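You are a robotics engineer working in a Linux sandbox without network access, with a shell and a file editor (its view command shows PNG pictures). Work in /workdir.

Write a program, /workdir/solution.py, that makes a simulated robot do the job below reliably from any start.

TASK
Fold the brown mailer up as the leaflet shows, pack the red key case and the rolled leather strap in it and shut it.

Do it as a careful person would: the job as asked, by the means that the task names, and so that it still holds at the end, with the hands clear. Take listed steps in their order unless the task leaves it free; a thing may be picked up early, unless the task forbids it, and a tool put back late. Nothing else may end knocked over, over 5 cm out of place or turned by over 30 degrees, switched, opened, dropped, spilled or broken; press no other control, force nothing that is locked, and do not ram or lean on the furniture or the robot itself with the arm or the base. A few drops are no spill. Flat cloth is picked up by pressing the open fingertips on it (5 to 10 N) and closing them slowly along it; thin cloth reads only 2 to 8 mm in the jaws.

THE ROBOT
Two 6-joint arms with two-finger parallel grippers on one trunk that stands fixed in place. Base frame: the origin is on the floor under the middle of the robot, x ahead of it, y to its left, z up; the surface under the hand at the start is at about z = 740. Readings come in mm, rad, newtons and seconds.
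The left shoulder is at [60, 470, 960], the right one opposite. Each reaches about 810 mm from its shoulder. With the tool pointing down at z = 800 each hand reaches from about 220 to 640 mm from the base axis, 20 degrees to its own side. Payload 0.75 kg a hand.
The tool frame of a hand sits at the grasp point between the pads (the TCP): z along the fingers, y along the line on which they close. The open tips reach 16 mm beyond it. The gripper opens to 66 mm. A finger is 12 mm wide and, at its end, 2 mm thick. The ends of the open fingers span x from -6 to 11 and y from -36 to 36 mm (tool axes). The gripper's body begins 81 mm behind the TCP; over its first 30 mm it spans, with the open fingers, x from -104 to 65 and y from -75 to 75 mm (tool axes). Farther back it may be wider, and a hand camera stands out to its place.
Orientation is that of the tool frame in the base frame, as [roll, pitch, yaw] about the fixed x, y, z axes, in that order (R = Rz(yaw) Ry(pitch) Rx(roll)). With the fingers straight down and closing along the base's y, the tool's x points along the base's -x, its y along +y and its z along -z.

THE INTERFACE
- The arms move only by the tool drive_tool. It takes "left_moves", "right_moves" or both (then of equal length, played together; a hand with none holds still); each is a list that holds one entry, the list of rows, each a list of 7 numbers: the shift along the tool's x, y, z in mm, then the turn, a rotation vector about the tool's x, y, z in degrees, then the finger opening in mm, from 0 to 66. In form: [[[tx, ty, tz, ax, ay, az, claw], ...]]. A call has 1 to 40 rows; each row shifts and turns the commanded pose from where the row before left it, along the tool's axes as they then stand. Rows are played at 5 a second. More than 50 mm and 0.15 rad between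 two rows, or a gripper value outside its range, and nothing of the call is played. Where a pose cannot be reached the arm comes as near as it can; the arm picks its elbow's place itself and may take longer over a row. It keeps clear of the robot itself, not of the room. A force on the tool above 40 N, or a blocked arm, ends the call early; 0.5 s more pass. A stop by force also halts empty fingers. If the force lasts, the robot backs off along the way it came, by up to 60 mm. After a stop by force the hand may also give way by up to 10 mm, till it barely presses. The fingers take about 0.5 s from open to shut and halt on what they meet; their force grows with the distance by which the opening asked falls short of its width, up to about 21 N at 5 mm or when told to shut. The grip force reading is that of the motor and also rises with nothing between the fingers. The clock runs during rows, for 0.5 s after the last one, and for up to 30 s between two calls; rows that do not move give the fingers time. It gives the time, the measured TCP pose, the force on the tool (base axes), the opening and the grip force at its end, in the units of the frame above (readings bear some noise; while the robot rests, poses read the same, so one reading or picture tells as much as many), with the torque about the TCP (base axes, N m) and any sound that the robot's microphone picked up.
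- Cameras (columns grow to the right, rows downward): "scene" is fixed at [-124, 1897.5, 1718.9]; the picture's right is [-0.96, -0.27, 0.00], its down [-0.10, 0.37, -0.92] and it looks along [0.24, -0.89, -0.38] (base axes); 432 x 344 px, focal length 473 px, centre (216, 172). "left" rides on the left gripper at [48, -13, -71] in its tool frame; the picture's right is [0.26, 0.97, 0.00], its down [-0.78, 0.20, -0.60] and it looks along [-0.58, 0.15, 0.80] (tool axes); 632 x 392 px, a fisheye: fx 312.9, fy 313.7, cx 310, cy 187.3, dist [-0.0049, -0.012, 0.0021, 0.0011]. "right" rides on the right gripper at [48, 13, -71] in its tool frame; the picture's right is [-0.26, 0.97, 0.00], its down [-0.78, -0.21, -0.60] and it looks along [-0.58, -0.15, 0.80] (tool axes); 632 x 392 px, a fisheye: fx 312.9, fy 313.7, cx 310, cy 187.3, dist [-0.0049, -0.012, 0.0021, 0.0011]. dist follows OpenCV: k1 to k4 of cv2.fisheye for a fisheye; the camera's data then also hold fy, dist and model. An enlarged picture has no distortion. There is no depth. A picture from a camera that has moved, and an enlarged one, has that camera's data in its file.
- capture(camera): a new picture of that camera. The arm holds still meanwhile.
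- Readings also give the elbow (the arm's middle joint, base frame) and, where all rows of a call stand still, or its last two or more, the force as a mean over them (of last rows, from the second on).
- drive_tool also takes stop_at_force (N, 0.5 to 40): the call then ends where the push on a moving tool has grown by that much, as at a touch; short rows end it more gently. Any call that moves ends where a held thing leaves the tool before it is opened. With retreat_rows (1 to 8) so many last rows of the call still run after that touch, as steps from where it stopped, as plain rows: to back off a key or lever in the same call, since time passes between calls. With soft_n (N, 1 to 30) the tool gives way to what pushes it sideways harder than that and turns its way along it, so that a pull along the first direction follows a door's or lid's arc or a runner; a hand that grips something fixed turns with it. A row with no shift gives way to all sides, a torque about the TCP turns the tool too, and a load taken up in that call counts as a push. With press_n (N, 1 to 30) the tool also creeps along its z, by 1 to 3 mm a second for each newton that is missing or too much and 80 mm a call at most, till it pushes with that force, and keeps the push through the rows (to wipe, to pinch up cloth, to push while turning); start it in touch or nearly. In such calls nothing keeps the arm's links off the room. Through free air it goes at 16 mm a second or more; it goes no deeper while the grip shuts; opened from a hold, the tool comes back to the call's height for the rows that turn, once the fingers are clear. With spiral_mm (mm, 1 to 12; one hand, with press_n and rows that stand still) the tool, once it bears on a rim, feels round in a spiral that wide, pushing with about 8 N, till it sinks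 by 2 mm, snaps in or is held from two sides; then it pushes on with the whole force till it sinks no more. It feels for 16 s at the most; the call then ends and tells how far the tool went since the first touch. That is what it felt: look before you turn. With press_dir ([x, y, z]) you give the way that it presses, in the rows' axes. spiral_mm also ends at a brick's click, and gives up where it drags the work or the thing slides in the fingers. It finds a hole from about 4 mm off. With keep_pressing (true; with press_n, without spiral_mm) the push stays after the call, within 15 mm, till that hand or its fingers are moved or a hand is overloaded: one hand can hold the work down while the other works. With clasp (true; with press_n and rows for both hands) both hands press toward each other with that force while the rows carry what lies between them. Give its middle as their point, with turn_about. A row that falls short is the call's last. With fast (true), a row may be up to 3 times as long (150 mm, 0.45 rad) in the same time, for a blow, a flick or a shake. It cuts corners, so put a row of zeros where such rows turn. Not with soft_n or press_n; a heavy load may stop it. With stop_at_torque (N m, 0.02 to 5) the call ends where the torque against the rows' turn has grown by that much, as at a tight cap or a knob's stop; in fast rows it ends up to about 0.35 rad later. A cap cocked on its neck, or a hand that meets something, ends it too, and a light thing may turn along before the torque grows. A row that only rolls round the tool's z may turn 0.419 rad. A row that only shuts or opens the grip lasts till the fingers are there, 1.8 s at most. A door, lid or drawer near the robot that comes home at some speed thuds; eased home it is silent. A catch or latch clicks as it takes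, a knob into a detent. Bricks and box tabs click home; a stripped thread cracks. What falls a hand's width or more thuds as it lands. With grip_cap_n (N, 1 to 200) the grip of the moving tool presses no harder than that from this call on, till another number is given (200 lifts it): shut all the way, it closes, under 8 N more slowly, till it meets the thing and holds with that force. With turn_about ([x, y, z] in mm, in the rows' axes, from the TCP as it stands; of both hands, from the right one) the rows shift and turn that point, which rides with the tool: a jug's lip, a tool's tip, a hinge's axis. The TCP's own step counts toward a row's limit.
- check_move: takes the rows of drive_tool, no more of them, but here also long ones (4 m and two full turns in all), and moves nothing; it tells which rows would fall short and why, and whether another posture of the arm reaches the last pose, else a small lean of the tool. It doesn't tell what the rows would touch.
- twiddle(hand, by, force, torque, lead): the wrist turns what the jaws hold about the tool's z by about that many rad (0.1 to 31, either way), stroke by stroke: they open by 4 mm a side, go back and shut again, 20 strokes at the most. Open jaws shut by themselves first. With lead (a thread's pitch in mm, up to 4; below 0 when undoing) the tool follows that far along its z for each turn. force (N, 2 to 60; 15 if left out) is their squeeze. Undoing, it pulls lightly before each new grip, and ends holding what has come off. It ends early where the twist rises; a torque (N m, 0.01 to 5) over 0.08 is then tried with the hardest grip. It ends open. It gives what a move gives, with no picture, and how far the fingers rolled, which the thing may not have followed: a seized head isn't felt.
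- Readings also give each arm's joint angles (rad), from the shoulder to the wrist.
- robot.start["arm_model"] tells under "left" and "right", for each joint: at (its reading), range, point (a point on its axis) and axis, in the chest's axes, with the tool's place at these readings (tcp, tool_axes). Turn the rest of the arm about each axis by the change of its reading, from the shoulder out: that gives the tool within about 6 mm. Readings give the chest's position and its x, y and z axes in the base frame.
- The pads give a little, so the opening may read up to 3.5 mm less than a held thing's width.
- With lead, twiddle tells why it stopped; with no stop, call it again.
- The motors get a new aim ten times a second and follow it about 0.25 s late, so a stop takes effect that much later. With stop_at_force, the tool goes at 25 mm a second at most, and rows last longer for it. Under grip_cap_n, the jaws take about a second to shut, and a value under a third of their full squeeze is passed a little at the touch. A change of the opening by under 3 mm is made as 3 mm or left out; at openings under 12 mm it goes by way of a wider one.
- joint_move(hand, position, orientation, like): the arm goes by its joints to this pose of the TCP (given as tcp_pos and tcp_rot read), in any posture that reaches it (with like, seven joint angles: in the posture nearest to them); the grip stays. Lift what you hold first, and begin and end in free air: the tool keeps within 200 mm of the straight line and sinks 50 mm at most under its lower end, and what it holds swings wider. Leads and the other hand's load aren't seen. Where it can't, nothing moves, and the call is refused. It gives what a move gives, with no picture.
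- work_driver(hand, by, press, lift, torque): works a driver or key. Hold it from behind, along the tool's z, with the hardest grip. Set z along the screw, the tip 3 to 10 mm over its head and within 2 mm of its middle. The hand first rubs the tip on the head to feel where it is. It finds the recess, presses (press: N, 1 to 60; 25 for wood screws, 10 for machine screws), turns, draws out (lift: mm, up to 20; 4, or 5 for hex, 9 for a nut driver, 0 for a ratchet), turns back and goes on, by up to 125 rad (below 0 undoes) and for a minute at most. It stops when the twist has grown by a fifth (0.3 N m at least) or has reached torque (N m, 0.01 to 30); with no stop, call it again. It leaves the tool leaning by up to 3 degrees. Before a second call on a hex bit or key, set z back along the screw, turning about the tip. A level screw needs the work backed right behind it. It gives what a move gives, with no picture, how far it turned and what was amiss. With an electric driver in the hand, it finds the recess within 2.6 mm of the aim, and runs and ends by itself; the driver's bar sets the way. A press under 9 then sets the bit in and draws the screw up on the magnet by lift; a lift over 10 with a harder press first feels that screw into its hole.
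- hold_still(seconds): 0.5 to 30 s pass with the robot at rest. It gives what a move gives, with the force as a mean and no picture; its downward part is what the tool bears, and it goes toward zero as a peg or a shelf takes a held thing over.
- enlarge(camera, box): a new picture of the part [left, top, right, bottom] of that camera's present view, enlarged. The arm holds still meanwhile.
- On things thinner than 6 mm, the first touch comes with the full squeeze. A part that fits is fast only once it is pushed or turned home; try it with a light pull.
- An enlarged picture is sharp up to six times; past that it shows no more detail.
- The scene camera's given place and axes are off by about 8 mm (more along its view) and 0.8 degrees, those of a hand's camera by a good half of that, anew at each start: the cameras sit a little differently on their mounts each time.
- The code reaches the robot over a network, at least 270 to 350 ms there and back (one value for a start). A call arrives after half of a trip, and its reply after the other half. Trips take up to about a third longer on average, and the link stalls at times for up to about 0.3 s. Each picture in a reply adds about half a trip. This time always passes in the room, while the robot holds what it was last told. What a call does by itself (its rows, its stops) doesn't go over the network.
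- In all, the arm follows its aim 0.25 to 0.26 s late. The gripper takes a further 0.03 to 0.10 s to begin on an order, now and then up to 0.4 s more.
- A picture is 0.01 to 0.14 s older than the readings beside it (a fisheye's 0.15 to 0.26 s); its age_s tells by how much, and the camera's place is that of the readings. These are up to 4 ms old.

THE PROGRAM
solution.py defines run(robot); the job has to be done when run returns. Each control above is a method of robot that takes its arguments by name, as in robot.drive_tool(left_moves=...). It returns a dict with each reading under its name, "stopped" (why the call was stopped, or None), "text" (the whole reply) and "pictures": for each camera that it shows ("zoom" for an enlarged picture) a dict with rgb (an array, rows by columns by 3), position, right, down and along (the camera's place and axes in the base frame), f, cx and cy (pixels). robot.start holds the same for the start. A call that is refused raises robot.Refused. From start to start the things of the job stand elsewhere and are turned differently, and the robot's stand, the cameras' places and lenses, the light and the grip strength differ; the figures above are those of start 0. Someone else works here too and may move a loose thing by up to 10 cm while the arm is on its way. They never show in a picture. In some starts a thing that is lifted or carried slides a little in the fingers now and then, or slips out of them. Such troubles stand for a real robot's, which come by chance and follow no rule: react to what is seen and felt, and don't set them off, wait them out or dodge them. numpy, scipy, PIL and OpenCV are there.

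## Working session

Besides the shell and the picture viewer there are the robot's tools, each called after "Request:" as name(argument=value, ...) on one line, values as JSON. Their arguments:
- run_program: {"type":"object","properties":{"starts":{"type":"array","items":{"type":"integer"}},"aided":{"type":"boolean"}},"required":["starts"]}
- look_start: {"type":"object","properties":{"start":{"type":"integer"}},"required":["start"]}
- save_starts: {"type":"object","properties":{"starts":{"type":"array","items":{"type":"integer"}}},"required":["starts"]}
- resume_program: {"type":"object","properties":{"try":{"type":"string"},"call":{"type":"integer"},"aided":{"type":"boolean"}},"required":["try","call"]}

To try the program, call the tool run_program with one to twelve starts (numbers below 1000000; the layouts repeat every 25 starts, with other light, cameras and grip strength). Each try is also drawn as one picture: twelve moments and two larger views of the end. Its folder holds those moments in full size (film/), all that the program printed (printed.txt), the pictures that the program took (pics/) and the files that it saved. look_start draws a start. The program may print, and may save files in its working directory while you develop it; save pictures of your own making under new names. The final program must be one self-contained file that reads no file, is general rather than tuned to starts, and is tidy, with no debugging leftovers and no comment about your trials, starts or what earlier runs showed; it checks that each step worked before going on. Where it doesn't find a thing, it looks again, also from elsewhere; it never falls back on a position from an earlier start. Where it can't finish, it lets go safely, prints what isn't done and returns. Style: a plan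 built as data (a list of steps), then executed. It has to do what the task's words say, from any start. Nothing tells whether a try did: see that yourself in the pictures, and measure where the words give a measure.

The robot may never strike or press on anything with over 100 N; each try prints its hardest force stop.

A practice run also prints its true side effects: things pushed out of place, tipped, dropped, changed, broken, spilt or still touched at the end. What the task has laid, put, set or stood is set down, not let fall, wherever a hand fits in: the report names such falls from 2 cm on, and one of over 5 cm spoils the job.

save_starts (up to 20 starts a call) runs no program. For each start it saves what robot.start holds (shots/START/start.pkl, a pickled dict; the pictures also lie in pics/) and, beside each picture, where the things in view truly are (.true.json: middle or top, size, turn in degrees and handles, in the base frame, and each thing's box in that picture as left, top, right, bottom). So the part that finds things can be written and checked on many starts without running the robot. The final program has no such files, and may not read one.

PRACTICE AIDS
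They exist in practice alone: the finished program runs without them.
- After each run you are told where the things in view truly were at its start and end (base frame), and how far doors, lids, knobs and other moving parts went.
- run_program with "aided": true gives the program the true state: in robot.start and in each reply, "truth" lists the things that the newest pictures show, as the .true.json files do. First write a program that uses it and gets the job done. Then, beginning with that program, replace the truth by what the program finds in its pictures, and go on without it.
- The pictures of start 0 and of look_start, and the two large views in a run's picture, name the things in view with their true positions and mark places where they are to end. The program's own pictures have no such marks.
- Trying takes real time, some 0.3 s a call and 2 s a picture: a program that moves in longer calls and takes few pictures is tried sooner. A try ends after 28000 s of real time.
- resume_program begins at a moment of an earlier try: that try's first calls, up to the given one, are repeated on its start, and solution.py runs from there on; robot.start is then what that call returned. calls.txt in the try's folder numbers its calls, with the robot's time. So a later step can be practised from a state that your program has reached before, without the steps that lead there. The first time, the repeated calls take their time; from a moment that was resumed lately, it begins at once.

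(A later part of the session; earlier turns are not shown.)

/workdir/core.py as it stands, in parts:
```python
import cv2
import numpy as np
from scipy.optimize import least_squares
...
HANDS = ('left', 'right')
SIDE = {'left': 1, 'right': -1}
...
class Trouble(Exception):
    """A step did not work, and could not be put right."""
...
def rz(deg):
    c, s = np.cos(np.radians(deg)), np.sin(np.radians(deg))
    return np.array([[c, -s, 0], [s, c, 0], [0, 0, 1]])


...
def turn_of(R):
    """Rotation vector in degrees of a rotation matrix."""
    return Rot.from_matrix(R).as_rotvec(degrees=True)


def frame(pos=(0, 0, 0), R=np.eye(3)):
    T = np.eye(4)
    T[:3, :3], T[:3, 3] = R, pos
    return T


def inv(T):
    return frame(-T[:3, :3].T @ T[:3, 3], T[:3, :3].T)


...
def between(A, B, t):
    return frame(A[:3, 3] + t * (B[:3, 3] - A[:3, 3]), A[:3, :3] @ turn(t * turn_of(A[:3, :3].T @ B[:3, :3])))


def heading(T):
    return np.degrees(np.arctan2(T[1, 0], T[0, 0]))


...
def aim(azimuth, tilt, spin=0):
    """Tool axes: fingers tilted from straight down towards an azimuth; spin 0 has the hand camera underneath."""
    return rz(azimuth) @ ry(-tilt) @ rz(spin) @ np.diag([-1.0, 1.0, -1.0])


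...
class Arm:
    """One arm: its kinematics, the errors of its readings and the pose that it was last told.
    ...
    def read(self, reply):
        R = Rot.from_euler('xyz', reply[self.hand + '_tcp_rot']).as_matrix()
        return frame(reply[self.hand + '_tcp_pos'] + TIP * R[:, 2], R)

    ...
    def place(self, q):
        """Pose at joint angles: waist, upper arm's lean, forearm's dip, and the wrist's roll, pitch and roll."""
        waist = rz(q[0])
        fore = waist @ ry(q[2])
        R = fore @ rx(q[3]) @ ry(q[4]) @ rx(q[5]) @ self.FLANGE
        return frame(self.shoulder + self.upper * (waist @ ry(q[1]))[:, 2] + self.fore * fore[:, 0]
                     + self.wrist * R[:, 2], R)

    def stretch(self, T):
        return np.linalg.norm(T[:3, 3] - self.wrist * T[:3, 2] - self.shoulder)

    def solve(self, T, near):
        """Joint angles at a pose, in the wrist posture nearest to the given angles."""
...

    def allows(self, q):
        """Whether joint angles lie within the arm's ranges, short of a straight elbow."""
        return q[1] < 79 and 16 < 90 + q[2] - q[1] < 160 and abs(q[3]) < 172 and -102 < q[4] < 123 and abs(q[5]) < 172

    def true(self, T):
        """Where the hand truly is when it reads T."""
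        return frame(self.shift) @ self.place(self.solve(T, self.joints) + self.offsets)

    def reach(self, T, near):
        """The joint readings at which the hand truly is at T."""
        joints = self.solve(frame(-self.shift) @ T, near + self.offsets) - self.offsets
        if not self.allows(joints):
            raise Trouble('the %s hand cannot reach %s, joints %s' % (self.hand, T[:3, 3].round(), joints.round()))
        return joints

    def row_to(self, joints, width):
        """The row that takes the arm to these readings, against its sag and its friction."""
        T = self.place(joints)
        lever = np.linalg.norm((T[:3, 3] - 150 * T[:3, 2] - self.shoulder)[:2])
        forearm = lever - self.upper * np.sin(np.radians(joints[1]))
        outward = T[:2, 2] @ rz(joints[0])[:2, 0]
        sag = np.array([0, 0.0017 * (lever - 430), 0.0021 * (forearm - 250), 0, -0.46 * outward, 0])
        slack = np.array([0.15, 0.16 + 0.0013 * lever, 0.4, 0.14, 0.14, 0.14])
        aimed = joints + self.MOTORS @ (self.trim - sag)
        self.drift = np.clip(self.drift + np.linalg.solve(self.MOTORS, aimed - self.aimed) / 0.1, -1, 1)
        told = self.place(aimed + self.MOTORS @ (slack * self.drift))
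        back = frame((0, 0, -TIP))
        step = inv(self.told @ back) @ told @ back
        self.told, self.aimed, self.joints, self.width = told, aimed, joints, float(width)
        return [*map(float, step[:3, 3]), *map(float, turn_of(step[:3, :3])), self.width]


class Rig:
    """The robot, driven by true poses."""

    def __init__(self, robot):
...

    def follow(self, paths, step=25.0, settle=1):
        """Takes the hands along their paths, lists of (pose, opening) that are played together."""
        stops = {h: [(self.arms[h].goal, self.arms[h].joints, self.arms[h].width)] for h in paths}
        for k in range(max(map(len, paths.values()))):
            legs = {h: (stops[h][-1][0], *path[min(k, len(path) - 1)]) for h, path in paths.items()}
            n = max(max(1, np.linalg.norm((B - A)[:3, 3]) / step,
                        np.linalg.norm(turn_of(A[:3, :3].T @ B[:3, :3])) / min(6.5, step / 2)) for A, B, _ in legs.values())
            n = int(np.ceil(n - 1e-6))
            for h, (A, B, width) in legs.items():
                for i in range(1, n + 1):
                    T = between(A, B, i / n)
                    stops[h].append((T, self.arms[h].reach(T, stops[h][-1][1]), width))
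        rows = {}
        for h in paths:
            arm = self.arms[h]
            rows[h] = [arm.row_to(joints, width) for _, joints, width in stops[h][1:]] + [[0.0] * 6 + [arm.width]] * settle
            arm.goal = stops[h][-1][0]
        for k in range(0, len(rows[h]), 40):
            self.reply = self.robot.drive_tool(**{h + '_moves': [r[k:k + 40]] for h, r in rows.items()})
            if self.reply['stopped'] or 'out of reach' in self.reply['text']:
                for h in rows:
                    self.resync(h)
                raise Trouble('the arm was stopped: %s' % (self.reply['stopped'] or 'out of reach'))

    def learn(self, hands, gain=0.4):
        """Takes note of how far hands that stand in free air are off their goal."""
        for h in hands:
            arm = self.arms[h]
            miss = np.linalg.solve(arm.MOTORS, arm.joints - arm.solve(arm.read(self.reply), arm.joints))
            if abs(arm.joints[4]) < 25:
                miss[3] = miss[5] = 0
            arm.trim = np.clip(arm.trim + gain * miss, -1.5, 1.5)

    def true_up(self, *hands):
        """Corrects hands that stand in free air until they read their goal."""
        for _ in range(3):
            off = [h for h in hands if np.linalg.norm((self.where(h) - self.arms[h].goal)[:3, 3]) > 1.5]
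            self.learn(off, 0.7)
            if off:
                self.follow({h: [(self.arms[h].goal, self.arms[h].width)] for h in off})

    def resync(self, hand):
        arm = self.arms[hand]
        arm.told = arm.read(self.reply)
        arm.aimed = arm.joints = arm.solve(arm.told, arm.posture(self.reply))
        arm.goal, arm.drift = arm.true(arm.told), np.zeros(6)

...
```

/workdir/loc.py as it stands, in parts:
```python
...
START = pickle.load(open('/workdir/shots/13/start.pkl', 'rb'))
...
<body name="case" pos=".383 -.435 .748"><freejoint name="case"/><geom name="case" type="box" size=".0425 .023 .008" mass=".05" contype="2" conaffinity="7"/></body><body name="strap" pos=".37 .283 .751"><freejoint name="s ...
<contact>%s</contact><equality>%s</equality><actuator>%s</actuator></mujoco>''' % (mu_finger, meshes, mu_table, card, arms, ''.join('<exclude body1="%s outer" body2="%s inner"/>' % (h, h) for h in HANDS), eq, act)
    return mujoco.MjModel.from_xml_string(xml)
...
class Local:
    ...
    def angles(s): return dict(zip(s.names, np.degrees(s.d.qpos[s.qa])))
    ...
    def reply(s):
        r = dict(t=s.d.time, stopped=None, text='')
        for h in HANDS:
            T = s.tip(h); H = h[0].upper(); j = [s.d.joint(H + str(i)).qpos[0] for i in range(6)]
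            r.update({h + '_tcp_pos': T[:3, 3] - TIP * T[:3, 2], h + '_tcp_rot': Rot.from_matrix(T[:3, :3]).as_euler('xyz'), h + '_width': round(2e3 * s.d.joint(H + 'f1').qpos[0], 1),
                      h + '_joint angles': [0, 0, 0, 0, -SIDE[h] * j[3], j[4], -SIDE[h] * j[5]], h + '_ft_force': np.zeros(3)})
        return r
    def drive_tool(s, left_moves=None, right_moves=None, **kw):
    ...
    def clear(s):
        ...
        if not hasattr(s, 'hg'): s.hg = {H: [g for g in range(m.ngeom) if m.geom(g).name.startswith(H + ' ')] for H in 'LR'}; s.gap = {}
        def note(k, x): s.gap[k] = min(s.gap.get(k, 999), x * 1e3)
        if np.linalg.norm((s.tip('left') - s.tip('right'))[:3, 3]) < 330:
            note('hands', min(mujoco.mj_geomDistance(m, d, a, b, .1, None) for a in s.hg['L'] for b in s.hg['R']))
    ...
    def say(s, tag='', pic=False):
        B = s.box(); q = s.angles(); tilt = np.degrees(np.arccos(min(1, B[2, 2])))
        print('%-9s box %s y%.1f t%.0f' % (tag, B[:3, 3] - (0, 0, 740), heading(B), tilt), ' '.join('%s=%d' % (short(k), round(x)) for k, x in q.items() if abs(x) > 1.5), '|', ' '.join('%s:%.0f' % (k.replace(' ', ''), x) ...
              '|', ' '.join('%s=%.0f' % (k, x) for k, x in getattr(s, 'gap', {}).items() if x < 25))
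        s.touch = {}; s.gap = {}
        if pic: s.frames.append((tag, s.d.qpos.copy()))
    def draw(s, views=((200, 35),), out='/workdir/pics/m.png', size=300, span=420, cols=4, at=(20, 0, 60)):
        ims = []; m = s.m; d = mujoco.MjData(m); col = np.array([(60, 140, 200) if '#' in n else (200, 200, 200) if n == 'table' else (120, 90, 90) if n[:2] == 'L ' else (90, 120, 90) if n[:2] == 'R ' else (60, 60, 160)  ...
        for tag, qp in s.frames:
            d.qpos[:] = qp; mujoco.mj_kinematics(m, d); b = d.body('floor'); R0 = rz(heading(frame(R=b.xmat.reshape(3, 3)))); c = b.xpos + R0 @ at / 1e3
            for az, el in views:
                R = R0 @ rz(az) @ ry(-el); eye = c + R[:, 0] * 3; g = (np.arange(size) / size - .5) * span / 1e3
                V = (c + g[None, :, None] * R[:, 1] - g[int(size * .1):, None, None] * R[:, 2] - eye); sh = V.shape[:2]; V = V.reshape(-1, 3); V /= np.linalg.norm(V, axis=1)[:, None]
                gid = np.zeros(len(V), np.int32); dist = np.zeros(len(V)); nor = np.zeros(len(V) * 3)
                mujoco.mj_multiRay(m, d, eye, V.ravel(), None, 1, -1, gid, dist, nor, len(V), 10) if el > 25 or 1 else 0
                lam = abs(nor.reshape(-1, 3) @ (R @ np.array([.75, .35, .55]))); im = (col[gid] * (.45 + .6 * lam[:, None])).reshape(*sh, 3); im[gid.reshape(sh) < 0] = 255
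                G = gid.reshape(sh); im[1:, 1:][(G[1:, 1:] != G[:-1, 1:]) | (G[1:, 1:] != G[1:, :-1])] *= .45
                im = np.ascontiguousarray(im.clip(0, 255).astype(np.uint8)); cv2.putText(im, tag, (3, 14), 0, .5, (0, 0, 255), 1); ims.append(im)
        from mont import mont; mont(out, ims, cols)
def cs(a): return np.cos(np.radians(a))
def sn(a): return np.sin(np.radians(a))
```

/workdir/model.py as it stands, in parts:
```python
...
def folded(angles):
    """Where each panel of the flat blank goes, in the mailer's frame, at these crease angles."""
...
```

View /workdir/pics/m.png

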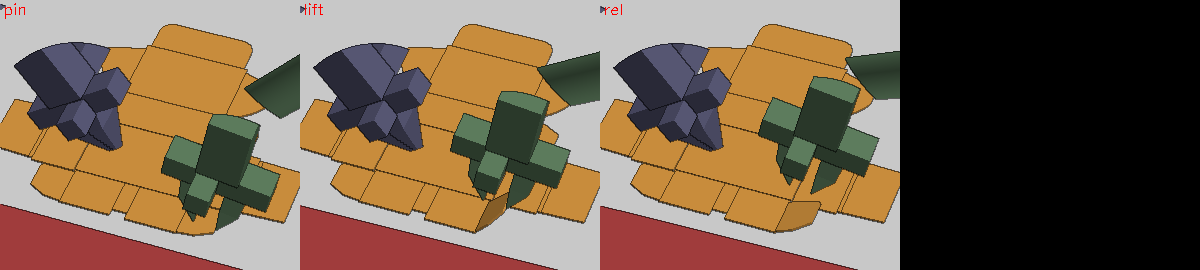

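```bash
cd /workdir && python3 - <<'E'
s=open('loc.py').read()
a=s.index("                gid = np.zeros(len(V), np.int32)"); b=s.index("                lam = abs(")
s=s[:a]+"""                gid = np.zeros((len(V), 1), np.int32); nor = np.zeros((len(V), 3))
                for k in range(len(V)): mujoco.mj_ray(m, d, eye, V[k], None, 1, -1, gid[k], nor[k])
                gid = gid[:, 0]
"""+s[b:]
s=s.replace("def note(k, x): s.gap[k] = min(s.gap.get(k, 999), x * 1e3)","def note(k, x):\n            if x != 0: s.gap[k] = min(s.gap.get(k, 999), x * 1e3)")
open('loc.py','w').write(s)
E
cat > l1.py <<'E'
exec(open('loc.py').read()); import sys
box=frame((350,-40,740)); S=Local(box); rig=S.rig
def P(p,R,w=0,finger=0,on=np.eye(4)):
    return (box@on@frame(np.array(p)-finger*R[:,1]*w/2,R),w)
def go(step=25,**p): rig.follow(p,step=step)
def look():
    global box; B=S.box(); box=frame((*B[:2,3],740),rz(heading(B)))
H=aim(-90,48,90)
go(left=[P((-15,55,60),H),P((-15,55,10),H)]); go(8,left=[P((-15,55,-5),H)]); S.say('hold'); look()
Q=lambda r,a,z=0:P((85,-85-r*cs(a),z+r*sn(a)),aim(90,12,-90),30,-1)
go(right=[Q(60,0,60),Q(56,0,6)]); go(4,right=[Q(54,0,0),Q(42,0,0)]); S.say('pin')
go(15,right=[Q(50-o,a,.5) for a,o in ((15,8),(30,8),(45,7),(60,6),(75,5))]); S.say('lift')
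go(right=[Q(70,70,10)]); S.say('rel'); look()
psi=25; spin=int(sys.argv[1])
def G(th,s,w,phi=None):
    phi=38*cs(th) if phi is None else phi
    R=aim(90+psi,90,spin); return P(np.array([54+36,-85-16,1.5])-s*R[:,2],R,w,on=folded({'back':th,'right back ear':phi})['right back ear'])
a=G(0,50,24); up=(frame((0,0,40))@a[0],24)
go(right=[up,a]); rig.true_up('right'); go(10,right=[G(0,0,24)]); S.say('in',1)
go(right=[G(0,0,0)]*3); S.say('pinch')
for a,b in ((0,45),(45,90),(90,120)):
    go(14,right=[G(t,0,0) for t in range(a+15,b+1,15)]); S.say('th%d'%b,1); print(rig.arms['right'].joints)
go(left=[P((-15,60,15),H),P((-15,170,60),H)]); S.say('off')
go(14,right=[G(t,0,0) for t in (135,150,160,170)]); S.say('over',1); print(rig.arms['right'].joints)
go(14,right=[G(t,0,0) for t in (160,150,135,120,105,88)]); S.say('back',1)
go(14,right=[G(88,0,24)]*2+[G(88,60,24)]); S.say('done')
S.draw(((300,25),),cols=3,size=360)
E
python3 l1.py -90
```

```text
hold      box [350.8 -44.2  -0. ] y0.1 t0  | Lf+1~floor:18 | 
pin       box [350.8 -44.2  -0. ] y0.1 t0  | Lf+1~floor:11 Rf-1~RbackE:3 Rf-1~table:8 | 
lift      box [351.6 -43.5  -0. ] y1.0 t0 RbackE=68 | Lf+1~floor:13 Rf-1~RbackE:14 Rf-1~table:7 | 
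rel       box [351.6 -43.5  -0. ] y1.0 t0 RbackE=31 | Lf+1~floor:10 Rf-1~RbackE:12 | 
in        box [351.6 -43.5  -0. ] y1.0 t0 RbackE=31 | Lf+1~floor:10 Rrail~table:25 | 
pinch     box [351.6 -43.5  -0. ] y1.0 t0 RbackE=38 | Lf+1~floor:10 Rf+1~RbackE:23 Rf-1~RbackE:21 Rrail~table:25 | 
th45      box [352.1 -41.9  -0. ] y2.6 t0 back=44 RbackE=28 | Lf+1~floor:14 Rf+1~RbackE:25 Rf-1~RbackE:23 Rrail~table:29 | 
[ 22.5  51.5  56.8  83.8  49.5 -86.5]
th90      box [352.4 -41.7  -0. ] y2.8 t0 back=90 lid=-17 Lwing=-37 RbackE=3 | Ld405~Lwing:2 Lf+1~floor:16 Rf+1~RbackE:25 Rf-1~RbackE:25 | 
[  20.5   53.9   64.8   96.2   59.3 -152.2]Traceback (most recent call last):
  File "/workdir/l1.py", line 22, in <module>
    go(14,right=[G(t,0,0) for t in range(a+15,b+1,15)]); S.say('th%d'%b,1); print(rig.arms['right'].joints)
    ~~^^^^^^^^^^^^^^^^^^^^^^^^^^^^^^^^^^^^^^^^^^^^^^^^^
  File "/workdir/l1.py", line 5, in go
    def go(step=25,**p): rig.follow(p,step=step)
                         ~~~~~~~~~~^^^^^^^^^^^^^
  File "<string>", line 196, in follow
  File "<string>", line 153, in reach
Trouble: the right hand cannot reach [ 396. -143.  776.], joints [  22.   52.   63.   91.   56. -176.]
```

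```bash
cd /workdir && cat > l1.py <<'E'
exec(open('loc.py').read()); import sys
box=frame((350,-40,740)); S=Local(box); rig=S.rig
def P(p,R,w=0,finger=0,on=np.eye(4)):
    return (box@on@frame(np.array(p)-finger*R[:,1]*w/2,R),w)
def go(step=25,**p): rig.follow(p,step=step)
def look():
    global box; B=S.box(); box=frame((*B[:2,3],740),rz(heading(B)))
H=aim(-80,48,90)
go(left=[P((-15,55,60),H),P((-15,55,10),H)]); go(8,left=[P((-15,55,-7),H)]); S.say('hold'); look()
Q=lambda r,a,z=0:P((85,-85-r*cs(a),z+r*sn(a)),aim(90,12,90),30,1)
go(right=[Q(60,0,60),Q(56,0,6)]); go(4,right=[Q(54,0,0),Q(42,0,0)]); S.say('pin');print(rig.arms['right'].joints)
go(15,right=[Q(50-o,a,.5) for a,o in ((15,8),(30,8),(45,7),(60,6),(75,5),(90,5))]); S.say('lift')
go(right=[Q(70,80,10)]); S.say('rel'); look()
psi=float(sys.argv[1]); spin=90
def G(th,s,w,phi=None):
    phi=50*cs(th)+6*(th>90)*sn(th-90) if phi is None else phi
    R=aim(90+psi,90,spin); return P(np.array([54+38,-85-20,1.5])-s*R[:,2],R,w,on=folded({'back':th,'right back ear':phi})['right back ear'])
a=G(0,50,24); up=(frame((0,0,40))@a[0],24)
go(right=[up,a]); rig.true_up('right'); go(10,right=[G(0,0,24)]); S.say('in',1);print(rig.arms['right'].joints)
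go(right=[G(0,0,0)]*3); S.say('pinch')
for a,b in ((0,45),(45,75)):
    go(14,right=[G(t,0,0) for t in range(a+15,b+1,15)]); S.say('th%d'%b,1); print(rig.arms['right'].joints)
go(left=[P((-15,60,15),H),P((-15,170,60),H)]); S.say('off')
go(14,right=[G(t,0,0) for t in (90,105,120)]); S.say('120',1); print(rig.arms['right'].joints)
go(14,right=[G(t,0,0) for t in (135,150,160,170)]); S.say('over',1); print(rig.arms['right'].joints)
go(14,right=[G(t,0,0) for t in (160,150,135,120,105,88)]); S.say('back',1)
go(14,right=[G(88,0,24)]*2+[G(88,60,24)]); S.say('done')
S.draw(((300,25),),cols=3,size=360)
E
python3 l1.py 32
```

```text
hold      box [351.5 -45.6  -0. ] y0.2 t0  | Lf+1~floor:17 Lrail~Linner:2 | 
pin       box [351.5 -45.7  -0. ] y0.2 t0  | Lf+1~floor:18 Lrail~Linner:8 Rf+1~RbackE:3 Rf+1~table:24 | 
[  35.3   50.9   41.5   14.6   42.5 -155.1]
lift      box [352.4 -45.1  -0. ] y0.7 t0 RbackE=90 | Lf+1~floor:12 Lrail~Linner:9 Rf+1~RbackE:19 Rf+1~table:7 | 
rel       box [352.4 -45.2  -0. ] y0.7 t0 RbackE=44 | Lf+1~floor:10 Lrail~Linner:9 Rf+1~RbackE:12 | Traceback (most recent call last):
  File "/workdir/l1.py", line 19, in <module>
    go(right=[up,a]); rig.true_up('right'); go(10,right=[G(0,0,24)]); S.say('in',1);print(rig.arms['right'].joints)
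    ~~^^^^^^^^^^^^^^
  File "/workdir/l1.py", line 5, in go
    def go(step=25,**p): rig.follow(p,step=step)
                         ~~~~~~~~~~^^^^^^^^^^^^^
  File "<string>", line 196, in follow
  File "<string>", line 153, in reach
Trouble: the right hand cannot reach [ 457. -151.  826.], joints [  26.   54.   26.   33.   74. -174.]
```

```bash
cd /workdir && cat > l2.py <<'E'
exec(open('loc.py').read())
for hand,wall,box in (('right','back',frame((350,-40,740))),('right','back',frame((350,-40,740),rz(-20))),('right','front',frame((395,-30,740))),('left','front',frame((395,-30,740)))):
  a=Arm(hand,START); s=SIDE[hand]; e=1 if wall=='back' else -1
  for psi in (15,32):
    out=[]; q=np.array([0,0,0,0,60,0.])
    for th in (0,45,90,135,170):
        R=aim(-s*(90+e*psi),90,-90); T=box@folded({wall:th,hand+' '+wall+' ear':50*cs(th)})[hand+' '+wall+' ear']@frame((e*92,s*105,1.5),R)
        q=a.solve(T,q); out.append(str(q[3:].round().astype(int))+' %d'%a.stretch(T))
    print(hand,wall,round(heading(box)),psi,*out)
E
python3 l2.py
```

```text
right back 0 15 [ 52  59 -14] 482 [ 111   41 -105] 359 [ 103   70 -160] 384 [  75   57 -184] 407 [  95   27 -225] 344
right back 0 32 [46 83 -5] 544 [ 70  42 -66] 411 [  93   52 -147] 378 [  82   36 -187] 367 [ 162   22 -281] 309
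right back -20 15 [ 73  41 -23] 387 [ 157   41 -128] 283 [ 136   74 -179] 289 [ 108   46 -202] 316 [ 156   19 -258] 295
right back -20 32 [ 60  61 -13] 443 [107  28 -85] 326 [ 133   48 -168] 288 [ 129   26 -210] 297 [ 221   27 -310] 293
right front 0 15 [-31 -26  86] 283 [-96 -53 167] 356 [-69 -71 190] 332 [-54 -42 244] 310 [-115  -42  329] 401
right front 0 32 [ 18 -39  53] 266 [-82 -33 163] 319 [-75 -51 203] 326 [-98 -37 285] 360 [-130  -63  342] 463
left front 0 15 [ 26 -19  91] 330 [ 93 -49   7] 388 [ 61 -67 -14] 359 [ 49 -36 -67] 346 [ 117  -40 -158] 435
left front 0 32 [151  32 -45] 318 [ 83 -29   9] 358 [ 70 -46 -28] 358 [  99  -34 -114] 395 [ 129  -63 -170] 495
```

```bash
cd /workdir && python3 - <<'E'
s=open('core.py').read()
a=s.index("    def allows(self, q):"); b=s.index("    def true(self, T):")
s=s[:a]+'''    @staticmethod
    def margin(q):
        """By how many degrees joint angles lie within the arm's ranges, short of a straight elbow."""
        elbow = 90 + q[2] - q[1]
        return min(79 - q[1], elbow - 16, 160 - elbow, 174 - abs(q[3]), q[4] + 102, 123 - q[4], 174 - abs(q[5]))

'''+s[b:]
a=s.index("    def reach(self, T, near):"); b=s.index("    def row_to(self")
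s=s[:a]+'''    def reach(self, T, near):
        """The joint readings at which the hand truly is at T."""
        return self.solve(frame(-self.shift) @ T, near + self.offsets) - self.offsets

    def posture_for(self, poses):
        """The joint readings at the first of these poses from which the arm gets through all of them most easily."""
        choices = []
        for near in itertools.product([0], [0], [0], (-120, 0, 120), (-60, 60), (-120, 0, 120)):
            way = [self.reach(poses[0], np.array(near, float))]
            for A, B in zip(poses, poses[1:]):
                for t in (0.33, 0.67, 1):
                    way.append(self.reach(between(A, B, t), way[-1]))
            flips = way[0][4] * self.joints[4] < 0
            choices.append((20 * min(5, *map(self.margin, way)) - np.abs(way[0] - self.joints)[3:].sum() / 4 - 20 * flips, way[0]))
        return max(choices, key=lambda c: c[0])[1]

    def swing(self, start, end, t):
        """Joint readings part of the way between two sets: the wrist turns evenly, and the fingertips go straight."""
        q = start + t * (end - start)
        tip = (1 - t) * self.place(start)[:3, 3] + t * self.place(end)[:3, 3]
        for _ in range(6):
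            here = self.place(q)[:3, 3]
            rates = np.column_stack([self.place(q + step)[:3, 3] - here for step in np.eye(6)[:3]])
            q[:3] += np.clip(np.linalg.solve(rates, tip - here), -10, 10)
        return q

'''+s[b:]
a=s.index("    def follow(self"); b=s.index("    def learn(self")
s=s[:a]+'''    def follow(self, paths, step=25.0, settle=1):
        """Takes the hands along their paths, lists of (pose, opening) that are played together."""
        stops = {h: [(self.arms[h].joints, self.arms[h].width)] for h in paths}
        last = {h: self.arms[h].goal for h in paths}
        for k in range(max(map(len, paths.values()))):
            legs = {h: (last[h], *path[min(k, len(path) - 1)]) for h, path in paths.items()}
            n = max(max(1, np.linalg.norm((B - A)[:3, 3]) / step,
                        np.linalg.norm(turn_of(A[:3, :3].T @ B[:3, :3])) / min(6.5, step / 2)) for A, B, _ in legs.values())
            n = int(np.ceil(n - 1e-6))
            for h, (A, B, width) in legs.items():
                for i in range(1, n + 1):
                    stops[h].append((self.arms[h].reach(between(A, B, i / n), stops[h][-1][0]), width))
                last[h] = B
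        self.play({h: s[1:] for h, s in stops.items()}, settle)

    def travel(self, paths):
        """Takes the hands straight to the start of their paths, in a posture that suits the whole of them."""
        ends = {h: self.arms[h].posture_for([T for T, _ in path]) for h, path in paths.items()}
        for n in range(1, 200):
            ways = {h: [self.arms[h].swing(self.arms[h].joints, end, i / n) for i in range(n + 1)] for h, end in ends.items()}
            if all(self.arms[h].small_step(p, q) for h, way in ways.items() for p, q in zip(way, way[1:])):
                break
        self.play({h: [(q, paths[h][0][1]) for q in way[1:]] for h, way in ways.items()}, 1)

    def play(self, stops, settle):
        """Drives the arms through lists of (joint readings, opening)."""
        for h, way in stops.items():
            for joints, _ in way:
                if Arm.margin(joints) < 0:
                    raise Trouble('the %s hand cannot reach %s, joints %s' % (h, self.arms[h].place(joints)[:3, 3].round(), joints.round()))
        rows = {}
        for h, way in stops.items():
            arm = self.arms[h]
            rows[h] = [arm.row_to(*stop) for stop in way] + [[0.0] * 6 + [arm.width]] * settle
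            arm.goal = frame(arm.shift) @ arm.place(arm.joints + arm.offsets)
        for k in range(0, len(rows[h]), 40):
            self.reply = self.robot.drive_tool(**{h + '_moves': [r[k:k + 40]] for h, r in rows.items()})
            if self.reply['stopped'] or 'out of reach' in self.reply['text']:
                for h in rows:
                    self.resync(h)
                raise Trouble('the arm was stopped: %s' % (self.reply['stopped'] or 'out of reach'))

'''+s[b:]
s=s.replace('''    def row_to(self, joints, width):''','''    def small_step(self, p, q):
        step = inv(self.place(p)) @ self.place(q)
        return np.linalg.norm(step[:3, 3]) < 36 and np.linalg.norm(turn_of(step[:3, :3])) < 7 and np.abs(q - p).max() < 12

    def row_to(self, joints, width):''')
s=s.replace('''        for n in range(1, 200):
            ways''','''        for n in (1, 2, 4, 6, 9, 13, 18, 25, 34, 46, 62, 85):
            ways''')
s=s.replace("import cv2\n","import itertools\n\nimport cv2\n",1)
s=s.replace('''            rows[h] = [arm.row_to(*stop) for stop in way] + [[0.0] * 6 + [arm.width]] * settle''','''            rows[h] = [arm.row_to(*stop) for stop in way]
            rows[h] += [[0.0] * 6 + [arm.width]] * settle''')
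open('core.py','w').write(s)
E
cat > x1.py <<'E'
def script(L):
    P,go=L.P,L.go; rig=L.rig
    H=aim(-80,45,90)
    L.travel(left=[P((-15,55,70),H)]); go(left=[P((-15,55,10),H)]); go(8,left=[P((-15,55,-7),H)]); L.say('hold'); L.track()
    Q=lambda r,a,z=0:P((85,-85-r*cs(a),z+r*sn(a)),aim(90,12,-90),30,-1)
    L.travel(right=[Q(60,0,60)]); go(right=[Q(56,0,6)]); rig.true_up('right'); go(4,right=[Q(54,0,0),Q(39,0,0)]); L.say('pin')
    go(18,right=[Q(50-o,a,.5) for a,o in ((15,11),(30,10),(45,9),(60,7),(75,5),(90,5))]); L.say('lift')
    go(right=[Q(70,80,10)]); L.say('rel'); L.track()
    psi=22
    def G(th,s,w,phi=None):
        phi=46*cs(th) if phi is None else phi
        R=aim(90+psi,90,90); return P(np.array([54+40,-85-20,1.5])-s*R[:,2],R,w,on=folded({'back':th,'right back ear':phi})['right back ear'])
    a=G(0,50,24); up=(frame((0,0,50))@a[0],24)
    go(right=[Q(110,45,20)])
    L.travel(right=[up,a]+[G(t,0,0) for t in range(0,171,17)]); go(right=[a]); rig.true_up('right'); go(10,right=[G(0,0,24)]); L.say('in',1)
    go(right=[G(0,0,0)]*3); L.say('pinch')
    for a,b in ((0,45),(45,75)):
        go(14,right=[G(t,0,0) for t in range(a+15,b+1,15)]); L.say('th%d'%b,1)
    go(left=[P((-15,60,15),H),P((-15,170,70),H)]); L.say('off')
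    go(14,right=[G(t,0,0) for t in (90,105,120)]); L.say('120',1)
    go(14,right=[G(t,0,0) for t in (135,150)]); L.say('150')
    go(14,right=[G(t,0,0) for t in (160,170)]); L.say('over',1)
    go(14,right=[G(t,0,0) for t in (160,150,135,120,105,88)]); L.say('back',1)
    go(14,right=[G(88,0,24)]*2+[G(88,60,24)]); L.say('done')
E
cat >> loc.py <<'E'
class Lab:
    def __init__(s, S): s.S, s.rig = S, S.rig; s.track()
    def track(s): B = s.S.box(); s.box = frame((*B[:2, 3], 740), rz(heading(B))); s.angles = s.S.angles()
    def P(s, p, R, w=0, finger=0, on=np.eye(4)): return (s.box @ on @ frame(np.array(p) - finger * R[:, 1] * w / 2, R), w)
    def go(s, step=25, settle=1, **p): s.rig.follow(p, step=step, settle=settle)
    def travel(s, **p): s.rig.travel(p)
    def say(s, tag, pic=0, q=''):
        s.S.say(tag, pic)
        for h in HANDS:
            if h[0] in q: print('      q', s.rig.arms[h].joints.round())
    def ang(s, n): return s.S.angles()[n]
E
cat > l1.py <<'E'
exec(open('loc.py').read()); exec(open('x1.py').read())
S=Local(frame((350,-40,740)))
try: script(Lab(S))
finally: S.draw(((300,25),),cols=3,size=360)
E
python3 l1.py
```

```text
hold      box [351.4 -45.5  -0. ] y0.2 t0  | Lf+1~floor:21 | 
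pin       box [351.4 -45.6  -0. ] y0.2 t0  | Lf+1~floor:15 Rf-1~RbackE:3 Rf-1~table:31 | 
lift      box [352.5 -44.7  -0. ] y1.2 t0 RbackE=88 | Lf+1~floor:16 Rf-1~RbackE:17 Rf-1~table:9 | 
rel       box [352.5 -44.7  -0. ] y1.2 t0 RbackE=42 | Lf+1~floor:12 Rf-1~RbackE:12 | 
in        box [352.5 -44.7  -0. ] y1.2 t0 RbackE=42 | Lf+1~floor:13 | 
pinch     box [352.5 -44.7  -0. ] y1.2 t0 RbackE=46 | Lf+1~floor:13 Rf+1~RbackE:21 Rf-1~RbackE:21 | 
th45      box [352.5 -45.4   0. ] y1.1 t0 back=45 lid=-4 RbackE=32 | Lf+1~floor:13 Rf+1~RbackE:23 Rf-1~RbackE:25 | 
th75      box [348.6 -47.7   5.2] y-1.2 t3 back=65 lid=-2 LfrontE=3 Louter=3 RbackE=11 | Lf+1~floor:31 Lf-1~floor:3 LbackE~Louter:27 Rd405~table:71 Rf+1~RbackE:28 Rf-1~RbackE:24 | 
off       box [328.4 -61.2   6.6] y9.3 t7 front=7 back=58 lid=-6 LfrontE=3 RbackE=20 | Lf+1~floor:19 Lf-1~floor:3 LbackE~Louter:25 Rd405~table:74 Rf+1~RbackE:38 Rf-1~RbackE:40 | 
120       box [324.3 -72.6   4.3] y22.5 t4 front=4 back=113 LfrontE=5 LbackE=-3 RbackE=-4 | LbackE~Louter:4 LfrontE~platform:18 Rd405~table:131 Rf+1~RbackE:42 Rf-1~RbackE:42 | 
150       box [318.1 -72.8   3.7] y22.5 t4 front=4 back=134 lid=5 LfrontE=5 LbackE=-3 RbackE=-27 Rwing=6 | Rcam~Rwing:1 Rf+1~RbackE:43 Rf+1~back:18 Rf-1~RbackE:44 Rf-1~Rwing:8 Rf-1~back:10 floor~LbackE:3 | 
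over      box [309.2 -71.4   2.6] y24.6 t3 front=5 back=148 lid=4 LfrontE=5 LbackE=-36 RbackE=-37 Rwing=12 | LbackE~Louter:7 Rf+1~RbackE:29 Rf+1~back:16 Rf-1~RbackE:31 Rf-1~Rwing:6 Rf-1~back:15 flap~platform:0 floor~LbackE:109 floor~RbackE:61 | 
back      box [430.9 -35.8  67. ] y-33.0 t29 front=4 back=74 lid=8 LfrontE=-4 LbackE=-9 RfrontE=9 RbackE=-26 Rwing=15 Router=10 Rtop=9 Rinner=8 | Lrail~Linner:1 LfrontE~platform:3 Rd405~table:59 Rf+1~RbackE:24 Rf+1~back:16 Rf-1~RbackE:32 Rf-1~Rwing:3 Rf-1~back:15 RbackE~Router:18 floor~LbackE:47 floor~RbackE:44 | 
done      box [436.9 -31.7  -0. ] y-39.1 t0 front=4 back=73 lid=4 LfrontE=3 LbackE=-9 RfrontE=9 RbackE=-5 Rwing=10 Router=6 Rtop=9 Rinner=8 | Rd405~table:77 Rf+1~RbackE:19 Rf+1~Rwing:0 Rf+1~back:5 Rf-1~RbackE:23 Rf-1~Rwing:1 | 
```

```bash
cd /workdir && sed -i 's/psi=22/psi=33/; s/phi=46\*cs(th)/phi=52*cs(th)/; s/L.say(.in.,1)/L.say("in",1,"r")/; s/L.say(.over.,1)/L.say("over",1,"r")/' x1.py && python3 - <<'E'
s=open('loc.py').read()
s=s.replace("""''.join('<exclude body1="%s outer" body2="%s inner"/>' % (h, h) for h in HANDS)""","""''.join('<exclude body1="%s outer" body2="%s inner"/><exclude body1="floor" body2="%s back ear"/><exclude body1="floor" body2="%s front ear"/>' % (h, h, h, h) for h in HANDS)""")
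open('loc.py','w').write(s)
E
python3 l1.py | tail -n +4
```

```text
rel       box [352.5 -44.7  -0. ] y1.2 t0 RbackE=42 | Lf+1~floor:12 Rf-1~RbackE:12 | Traceback (most recent call last):
  File "/workdir/l1.py", line 3, in <module>
    try: script(Lab(S))
         ~~~~~~^^^^^^^^
  File "<string>", line 15, in script
  File "<string>", line 153, in travel
  File "<string>", line 234, in travel
  File "<string>", line 241, in play
Trouble: the right hand cannot reach [ 474. -167.  840.], joints [ 20.  66.  18.  40.  95. 174.]

During handling of the above exception, another exception occurred:

Traceback (most recent call last):
  File "/workdir/l1.py", line 4, in <module>
    finally: S.draw(((300,25),),cols=3,size=360)
             ~~~~~~^^^^^^^^^^^^^^^^^^^^^^^^^^^^^
  File "<string>", line 145, in draw
  File "/workdir/mont.py", line 7, in mont
    H=max(i.shape[0] for i in ims); W=max(i.shape[1] for i in ims)
ValueError: max() iterable argument is empty
```

View /workdir/pics/m.png

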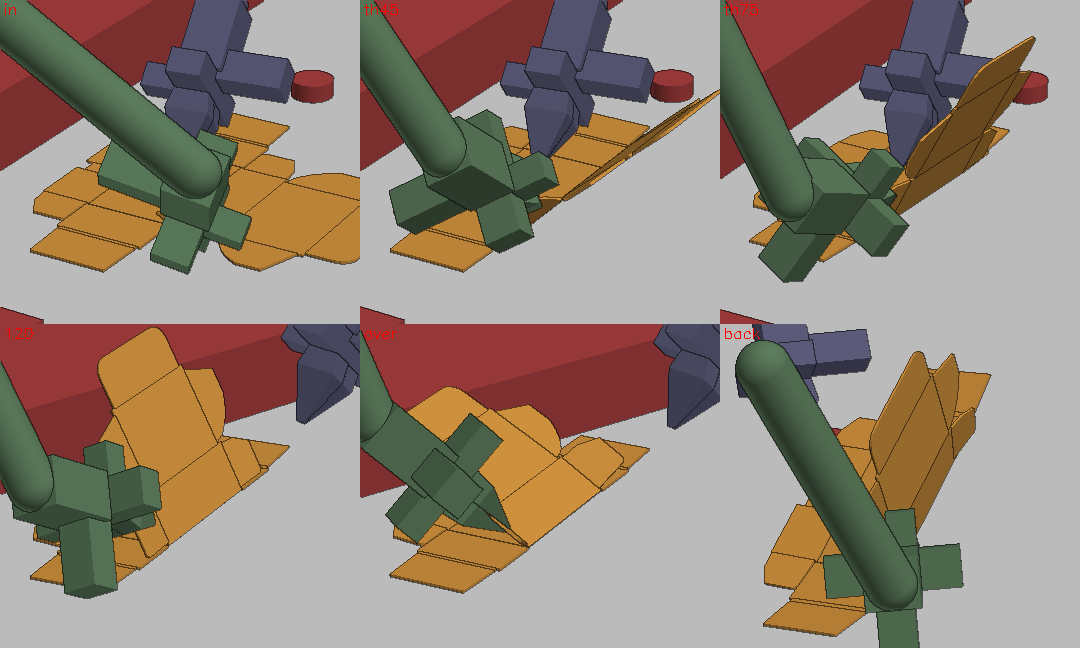

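```bash
cd /workdir && cat > x1.py <<'E'
def script(L):
    P,go=L.P,L.go; rig=L.rig
    H=aim(-80,45,90)
    L.travel(left=[P((-15,55,70),H)]); go(left=[P((-15,55,10),H)]); go(8,left=[P((-15,55,-7),H)]); L.say('hold'); L.track()
    Q=lambda r,a,z=0:P((85,-85-r*cs(a),z+r*sn(a)),aim(90,12,-90),30,-1)
    L.travel(right=[Q(60,0,60)]); go(right=[Q(56,0,6)]); rig.true_up('right'); go(4,right=[Q(54,0,0),Q(39,0,0)]); L.say('pin')
    go(18,right=[Q(50-o,a,.5) for a,o in ((15,11),(30,10),(45,9),(60,7),(70,5))]); L.say('lift')
    go(right=[Q(70,60,10)]); L.say('rel'); L.track()
    psi=18
    def G(th,s,w,phi=None):
        phi=44*cs(th) if phi is None else phi
        R=aim(90+psi,90,-90); return P(np.array([54+42,-85-20,1.5])-s*R[:,2],R,w,on=folded({'back':th,'right back ear':phi})['right back ear'])
    a=G(0,50,30); up=(frame((0,0,40))@a[0],30)
    go(right=[Q(110,40,20)])
    L.travel(right=[up,a]+[G(t,0,0) for t in range(0,121,20)]); go(right=[a]); rig.true_up('right'); go(10,right=[G(0,5,30,40),G(0,0,16)]); L.say('in',1,'r')
    go(right=[G(0,0,0)]*3); L.say('pinch')
    for a,b in ((0,45),(45,75)):
        go(14,right=[G(t,0,0) for t in range(a+15,b+1,15)]); L.say('th%d'%b,1)
    go(left=[P((-15,60,15),H),P((-15,170,90),H)]); L.say('off')
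    go(14,right=[G(t,0,0) for t in (90,105,120)]); L.say('120',1,'r'); L.track()
    def W(th,lift=0,r=48,R=aim(-120,45,90)): return P((54+r*cs(th)+(3+lift)*sn(th),62,1.5+r*sn(th)-(3+lift)*cs(th)),R)
    go(left=[P((70,200,130),aim(-120,45,90)),W(120,45),W(120,10)]); go(8,left=[W(126,0,46)]); L.say('touch',1)
    go(14,right=[G(122,0,20)]*2+[G(122,55,20)]); go(right=[(frame((0,-60,40))@G(122,55,20)[0],20)]); L.say('free')
    go(10,left=[W(t,0,46) for t in (135,150)]); L.say('150',1)
    for t in (165,175,185): go(10,left=[W(t,0,46)]); L.say(str(t))
    go(12,left=[W(t,0,46) for t in (170,150,135,120,105,90)]); L.say('back',1)
    go(left=[W(85,25),P((120,160,100),aim(-120,45,90))]); L.say('done')
E
python3 l1.py | tail -n +4
```

```text
rel       box [352.5 -44.7  -0. ] y1.2 t0 RbackE=26 | Lf+1~floor:12 Rf-1~RbackE:11 | 
in        box [353.2 -42.4  -0. ] y3.1 t0 RbackE=3 | Lf+1~floor:24 Rf-1~RbackE:22 Rf-1~table:12 | Rpitch=18
      q [  22.   63.   42. -125.  -66.  161.]
pinch     box [353.2 -39.8  -0. ] y4.9 t0 RbackE=9 | Lf+1~floor:25 Lf-1~floor:2 Rf+1~RbackE:12 Rf-1~RbackE:32 | 
th45      box [352.9 -39.1  -0. ] y5.2 t0 RbackE=22 | Lf+1~floor:21 Rf+1~RbackE:9 Rf-1~RbackE:25 | 
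th75      box [352.9 -39.1  -0. ] y5.2 t0 RbackE=22 | Lf+1~floor:12 | 
off       box [352.5 -37.9  -0. ] y5.0 t0 RbackE=22 | Lf+1~floor:12 | 
120       box [352.5 -37.9  -0. ] y5.0 t0 RbackE=22 |  | 
      q [ 20.  54.  61. -97. -63.   2.]
touch     box [352.5 -37.9  -0. ] y5.0 t0 RbackE=22 |  | 
free      box [352.5 -37.9  -0. ] y5.0 t0 RbackE=22 |  | 
150       box [352.5 -37.9  -0. ] y5.0 t0 RbackE=22 |  | 
165       box [352.5 -37.9  -0. ] y5.0 t0 RbackE=22 |  | 
175       box [352.5 -37.9  -0. ] y5.0 t0 RbackE=22 |  | 
185       box [352.9 -39.5  -0. ] y5.1 t0 RbackE=22 | Lf+1~floor:8 | 
back      box [352.9 -39.5  -0. ] y5.1 t0 RbackE=22 | Lf+1~floor:6 | 
done      box [352.9 -39.5  -0. ] y5.1 t0 RbackE=22 |  | 
```

View /workdir/pics/m.png

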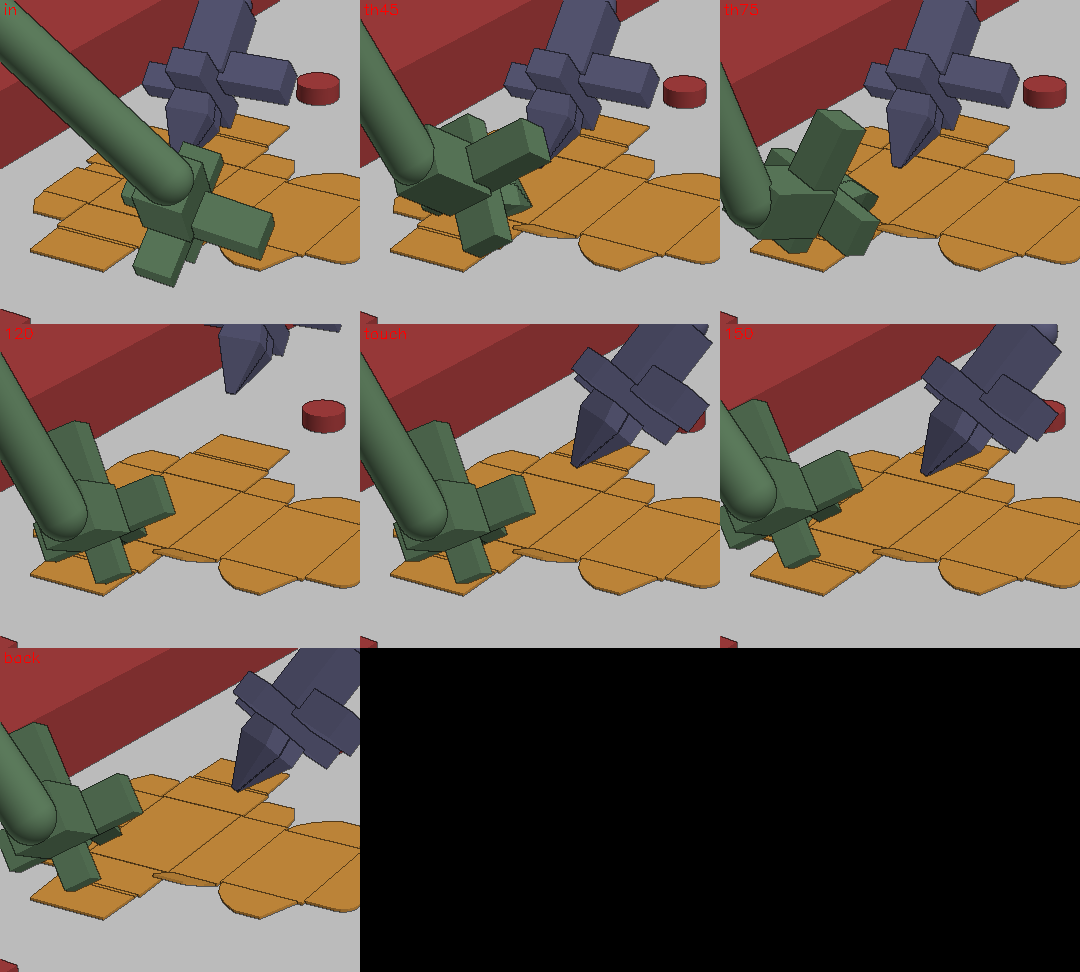

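```bash
cd /workdir && cat > x1.py <<'E'
def script(L):
    P,go=L.P,L.go; rig=L.rig
    H=aim(-80,45,90)
    L.travel(left=[P((-15,55,70),H)]); go(left=[P((-15,55,10),H)]); go(8,left=[P((-15,55,-7),H)]); L.say('hold'); L.track()
    Q=lambda r,a,z=0:P((85,-85-r*cs(a),z+r*sn(a)),aim(90,12,-90),30,-1)
    L.travel(right=[Q(60,0,60)]); go(right=[Q(56,0,6)]); rig.true_up('right'); go(4,right=[Q(54,0,0),Q(39,0,0)]); L.say('pin')
    go(18,right=[Q(50-o,a,.5) for a,o in ((15,11),(30,10),(45,9),(60,7),(72,5))]); L.say('lift')
    go(right=[Q(70,60,10)]); L.say('rel'); L.track()
    psi=20
    def G(th,s,w,phi=None):
        phi=44*cs(th) if phi is None else phi
        R=aim(90+psi,90,-90); return P(np.array([54+42,-85-18,1.5])-s*R[:,2],R,w,on=folded({'back':th,'right back ear':phi})['right back ear'])
    R0=(inv(L.box)@G(0,0,0)[0])[:3,:3]
    E=lambda v,z,w=30:P((96,-v,z),R0,w,-1)
    go(right=[Q(110,40,20)])
    L.travel(right=[E(150,60),E(145,4)]+[G(t,0,0) for t in range(0,171,17)]); go(right=[E(143,6)]); rig.true_up('right'); go(8,right=[E(140,4),E(110,5),E(100,10,16)]); L.say('in',1,'r')
    go(right=[G(0,0,0)]*3); L.say('pinch')
    for a,b in ((0,45),(45,75)):
        go(14,right=[G(t,0,0) for t in range(a+15,b+1,15)]); L.say('th%d'%b,1)
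    go(left=[P((-15,60,15),H),P((-15,170,90),H)]); L.say('off')
    go(14,right=[G(t,0,0) for t in (90,105,120)]); L.say('120',1,'r')
    go(14,right=[G(t,0,0) for t in (135,150)]); L.say('150')
    go(14,right=[G(t,0,0) for t in (160,170)]); L.say('170',1,'r')
    go(14,right=[G(t,0,0) for t in (178,)]); L.say('178')
    go(14,right=[G(t,0,0) for t in (170,160,150,135,120,105,88)]); L.say('back',1)
    go(14,right=[G(88,0,24)]*2+[G(88,60,24)]); L.say('done')
E
python3 l1.py | tail -n +4
```

```text
rel       box [352.5 -44.7  -0. ] y1.2 t0 RbackE=27 | Lf+1~floor:12 Rf-1~RbackE:12 | 
in        box [352.5 -44.7  -0. ] y1.2 t0 RbackE=39 | Lf+1~floor:13 Rf-1~RbackE:1 | Rpitch=17
      q [  22.   64.   41. -126.  -69.  162.]
pinch     box [352.6 -44.8  -0. ] y1.2 t0 RbackE=44 | Lf+1~floor:14 Rf+1~RbackE:23 Rf-1~RbackE:21 | 
th45      box [351.9 -45.4  -0. ] y0.7 t0 back=45 lid=-4 RbackE=31 | Lf+1~floor:16 Rf+1~RbackE:24 Rf-1~RbackE:22 | 
th75      box [352.1 -45.8  -0. ] y0.6 t0 back=75 lid=-5 RbackE=11 | Lf+1~floor:14 Rf+1~RbackE:29 Rf-1~RbackE:25 | 
off       box [345.6 -56.4   1.2] y6.0 t1 back=73 lid=-2 RbackE=16 | Lf+1~floor:10 Rf+1~RbackE:42 Rf-1~RbackE:42 | 
120       box [338.6 -67.1   2. ] y13.6 t2 front=2 back=116 lid=-2 RbackE=-11 | Rf+1~RbackE:45 Rf+1~back:8 Rf-1~RbackE:46 Rf-1~back:15 | 
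      q [ 21.  53.  61. -96. -61.   2.]
150       box [335.5 -61.4   2.9] y12.8 t3 front=3 back=140 LbackE=-4 RbackE=-31 | LbackE~Louter:6 Rf+1~RbackE:35 Rf+1~back:14 Rf-1~RbackE:25 Rf-1~back:14 | 
170       box [328.7 -61.1   1.4] y14.8 t2 front=3 back=157 LbackE=-22 RbackE=-39 | LbackE~Louter:11 Rf+1~RbackE:22 Rf+1~back:4 Rf-1~RbackE:19 Rf-1~back:14 | 
      q [ 34.  42.  67. -61. -31. -68.]
178       box [327.9 -60.5   1.9] y15.8 t2 front=3 back=162 lid=-5 LbackE=-27 RbackE=-41 | LbackE~Louter:12 Rf+1~RbackE:21 Rf-1~RbackE:20 Rf-1~back:13 flap~platform:1 | 
back      box [393.6 -34.6  27. ] y-23.8 t14 front=3 back=82 lid=-3 LbackE=-9 Louter=-4 RfrontE=8 RbackE=-22 Rwing=9 Router=8 Rtop=7 | Lf+1~Linner:1 LbackE~Louter:12 Rf+1~RbackE:35 Rf+1~Rwing:4 Rf+1~back:15 Rf-1~RbackE:23 Rf-1~back:14 RbackE~Router:20 flap~platform:2 | 
done      box [397.7 -36.4  -0. ] y-23.4 t0 front=3 back=81 lid=-3 LbackE=-9 RfrontE=8 RbackE=-10 Rwing=9 Router=7 Rtop=7 | Rf+1~RbackE:25 Rf+1~back:8 Rf-1~RbackE:4 Rf-1~back:13 | 
```

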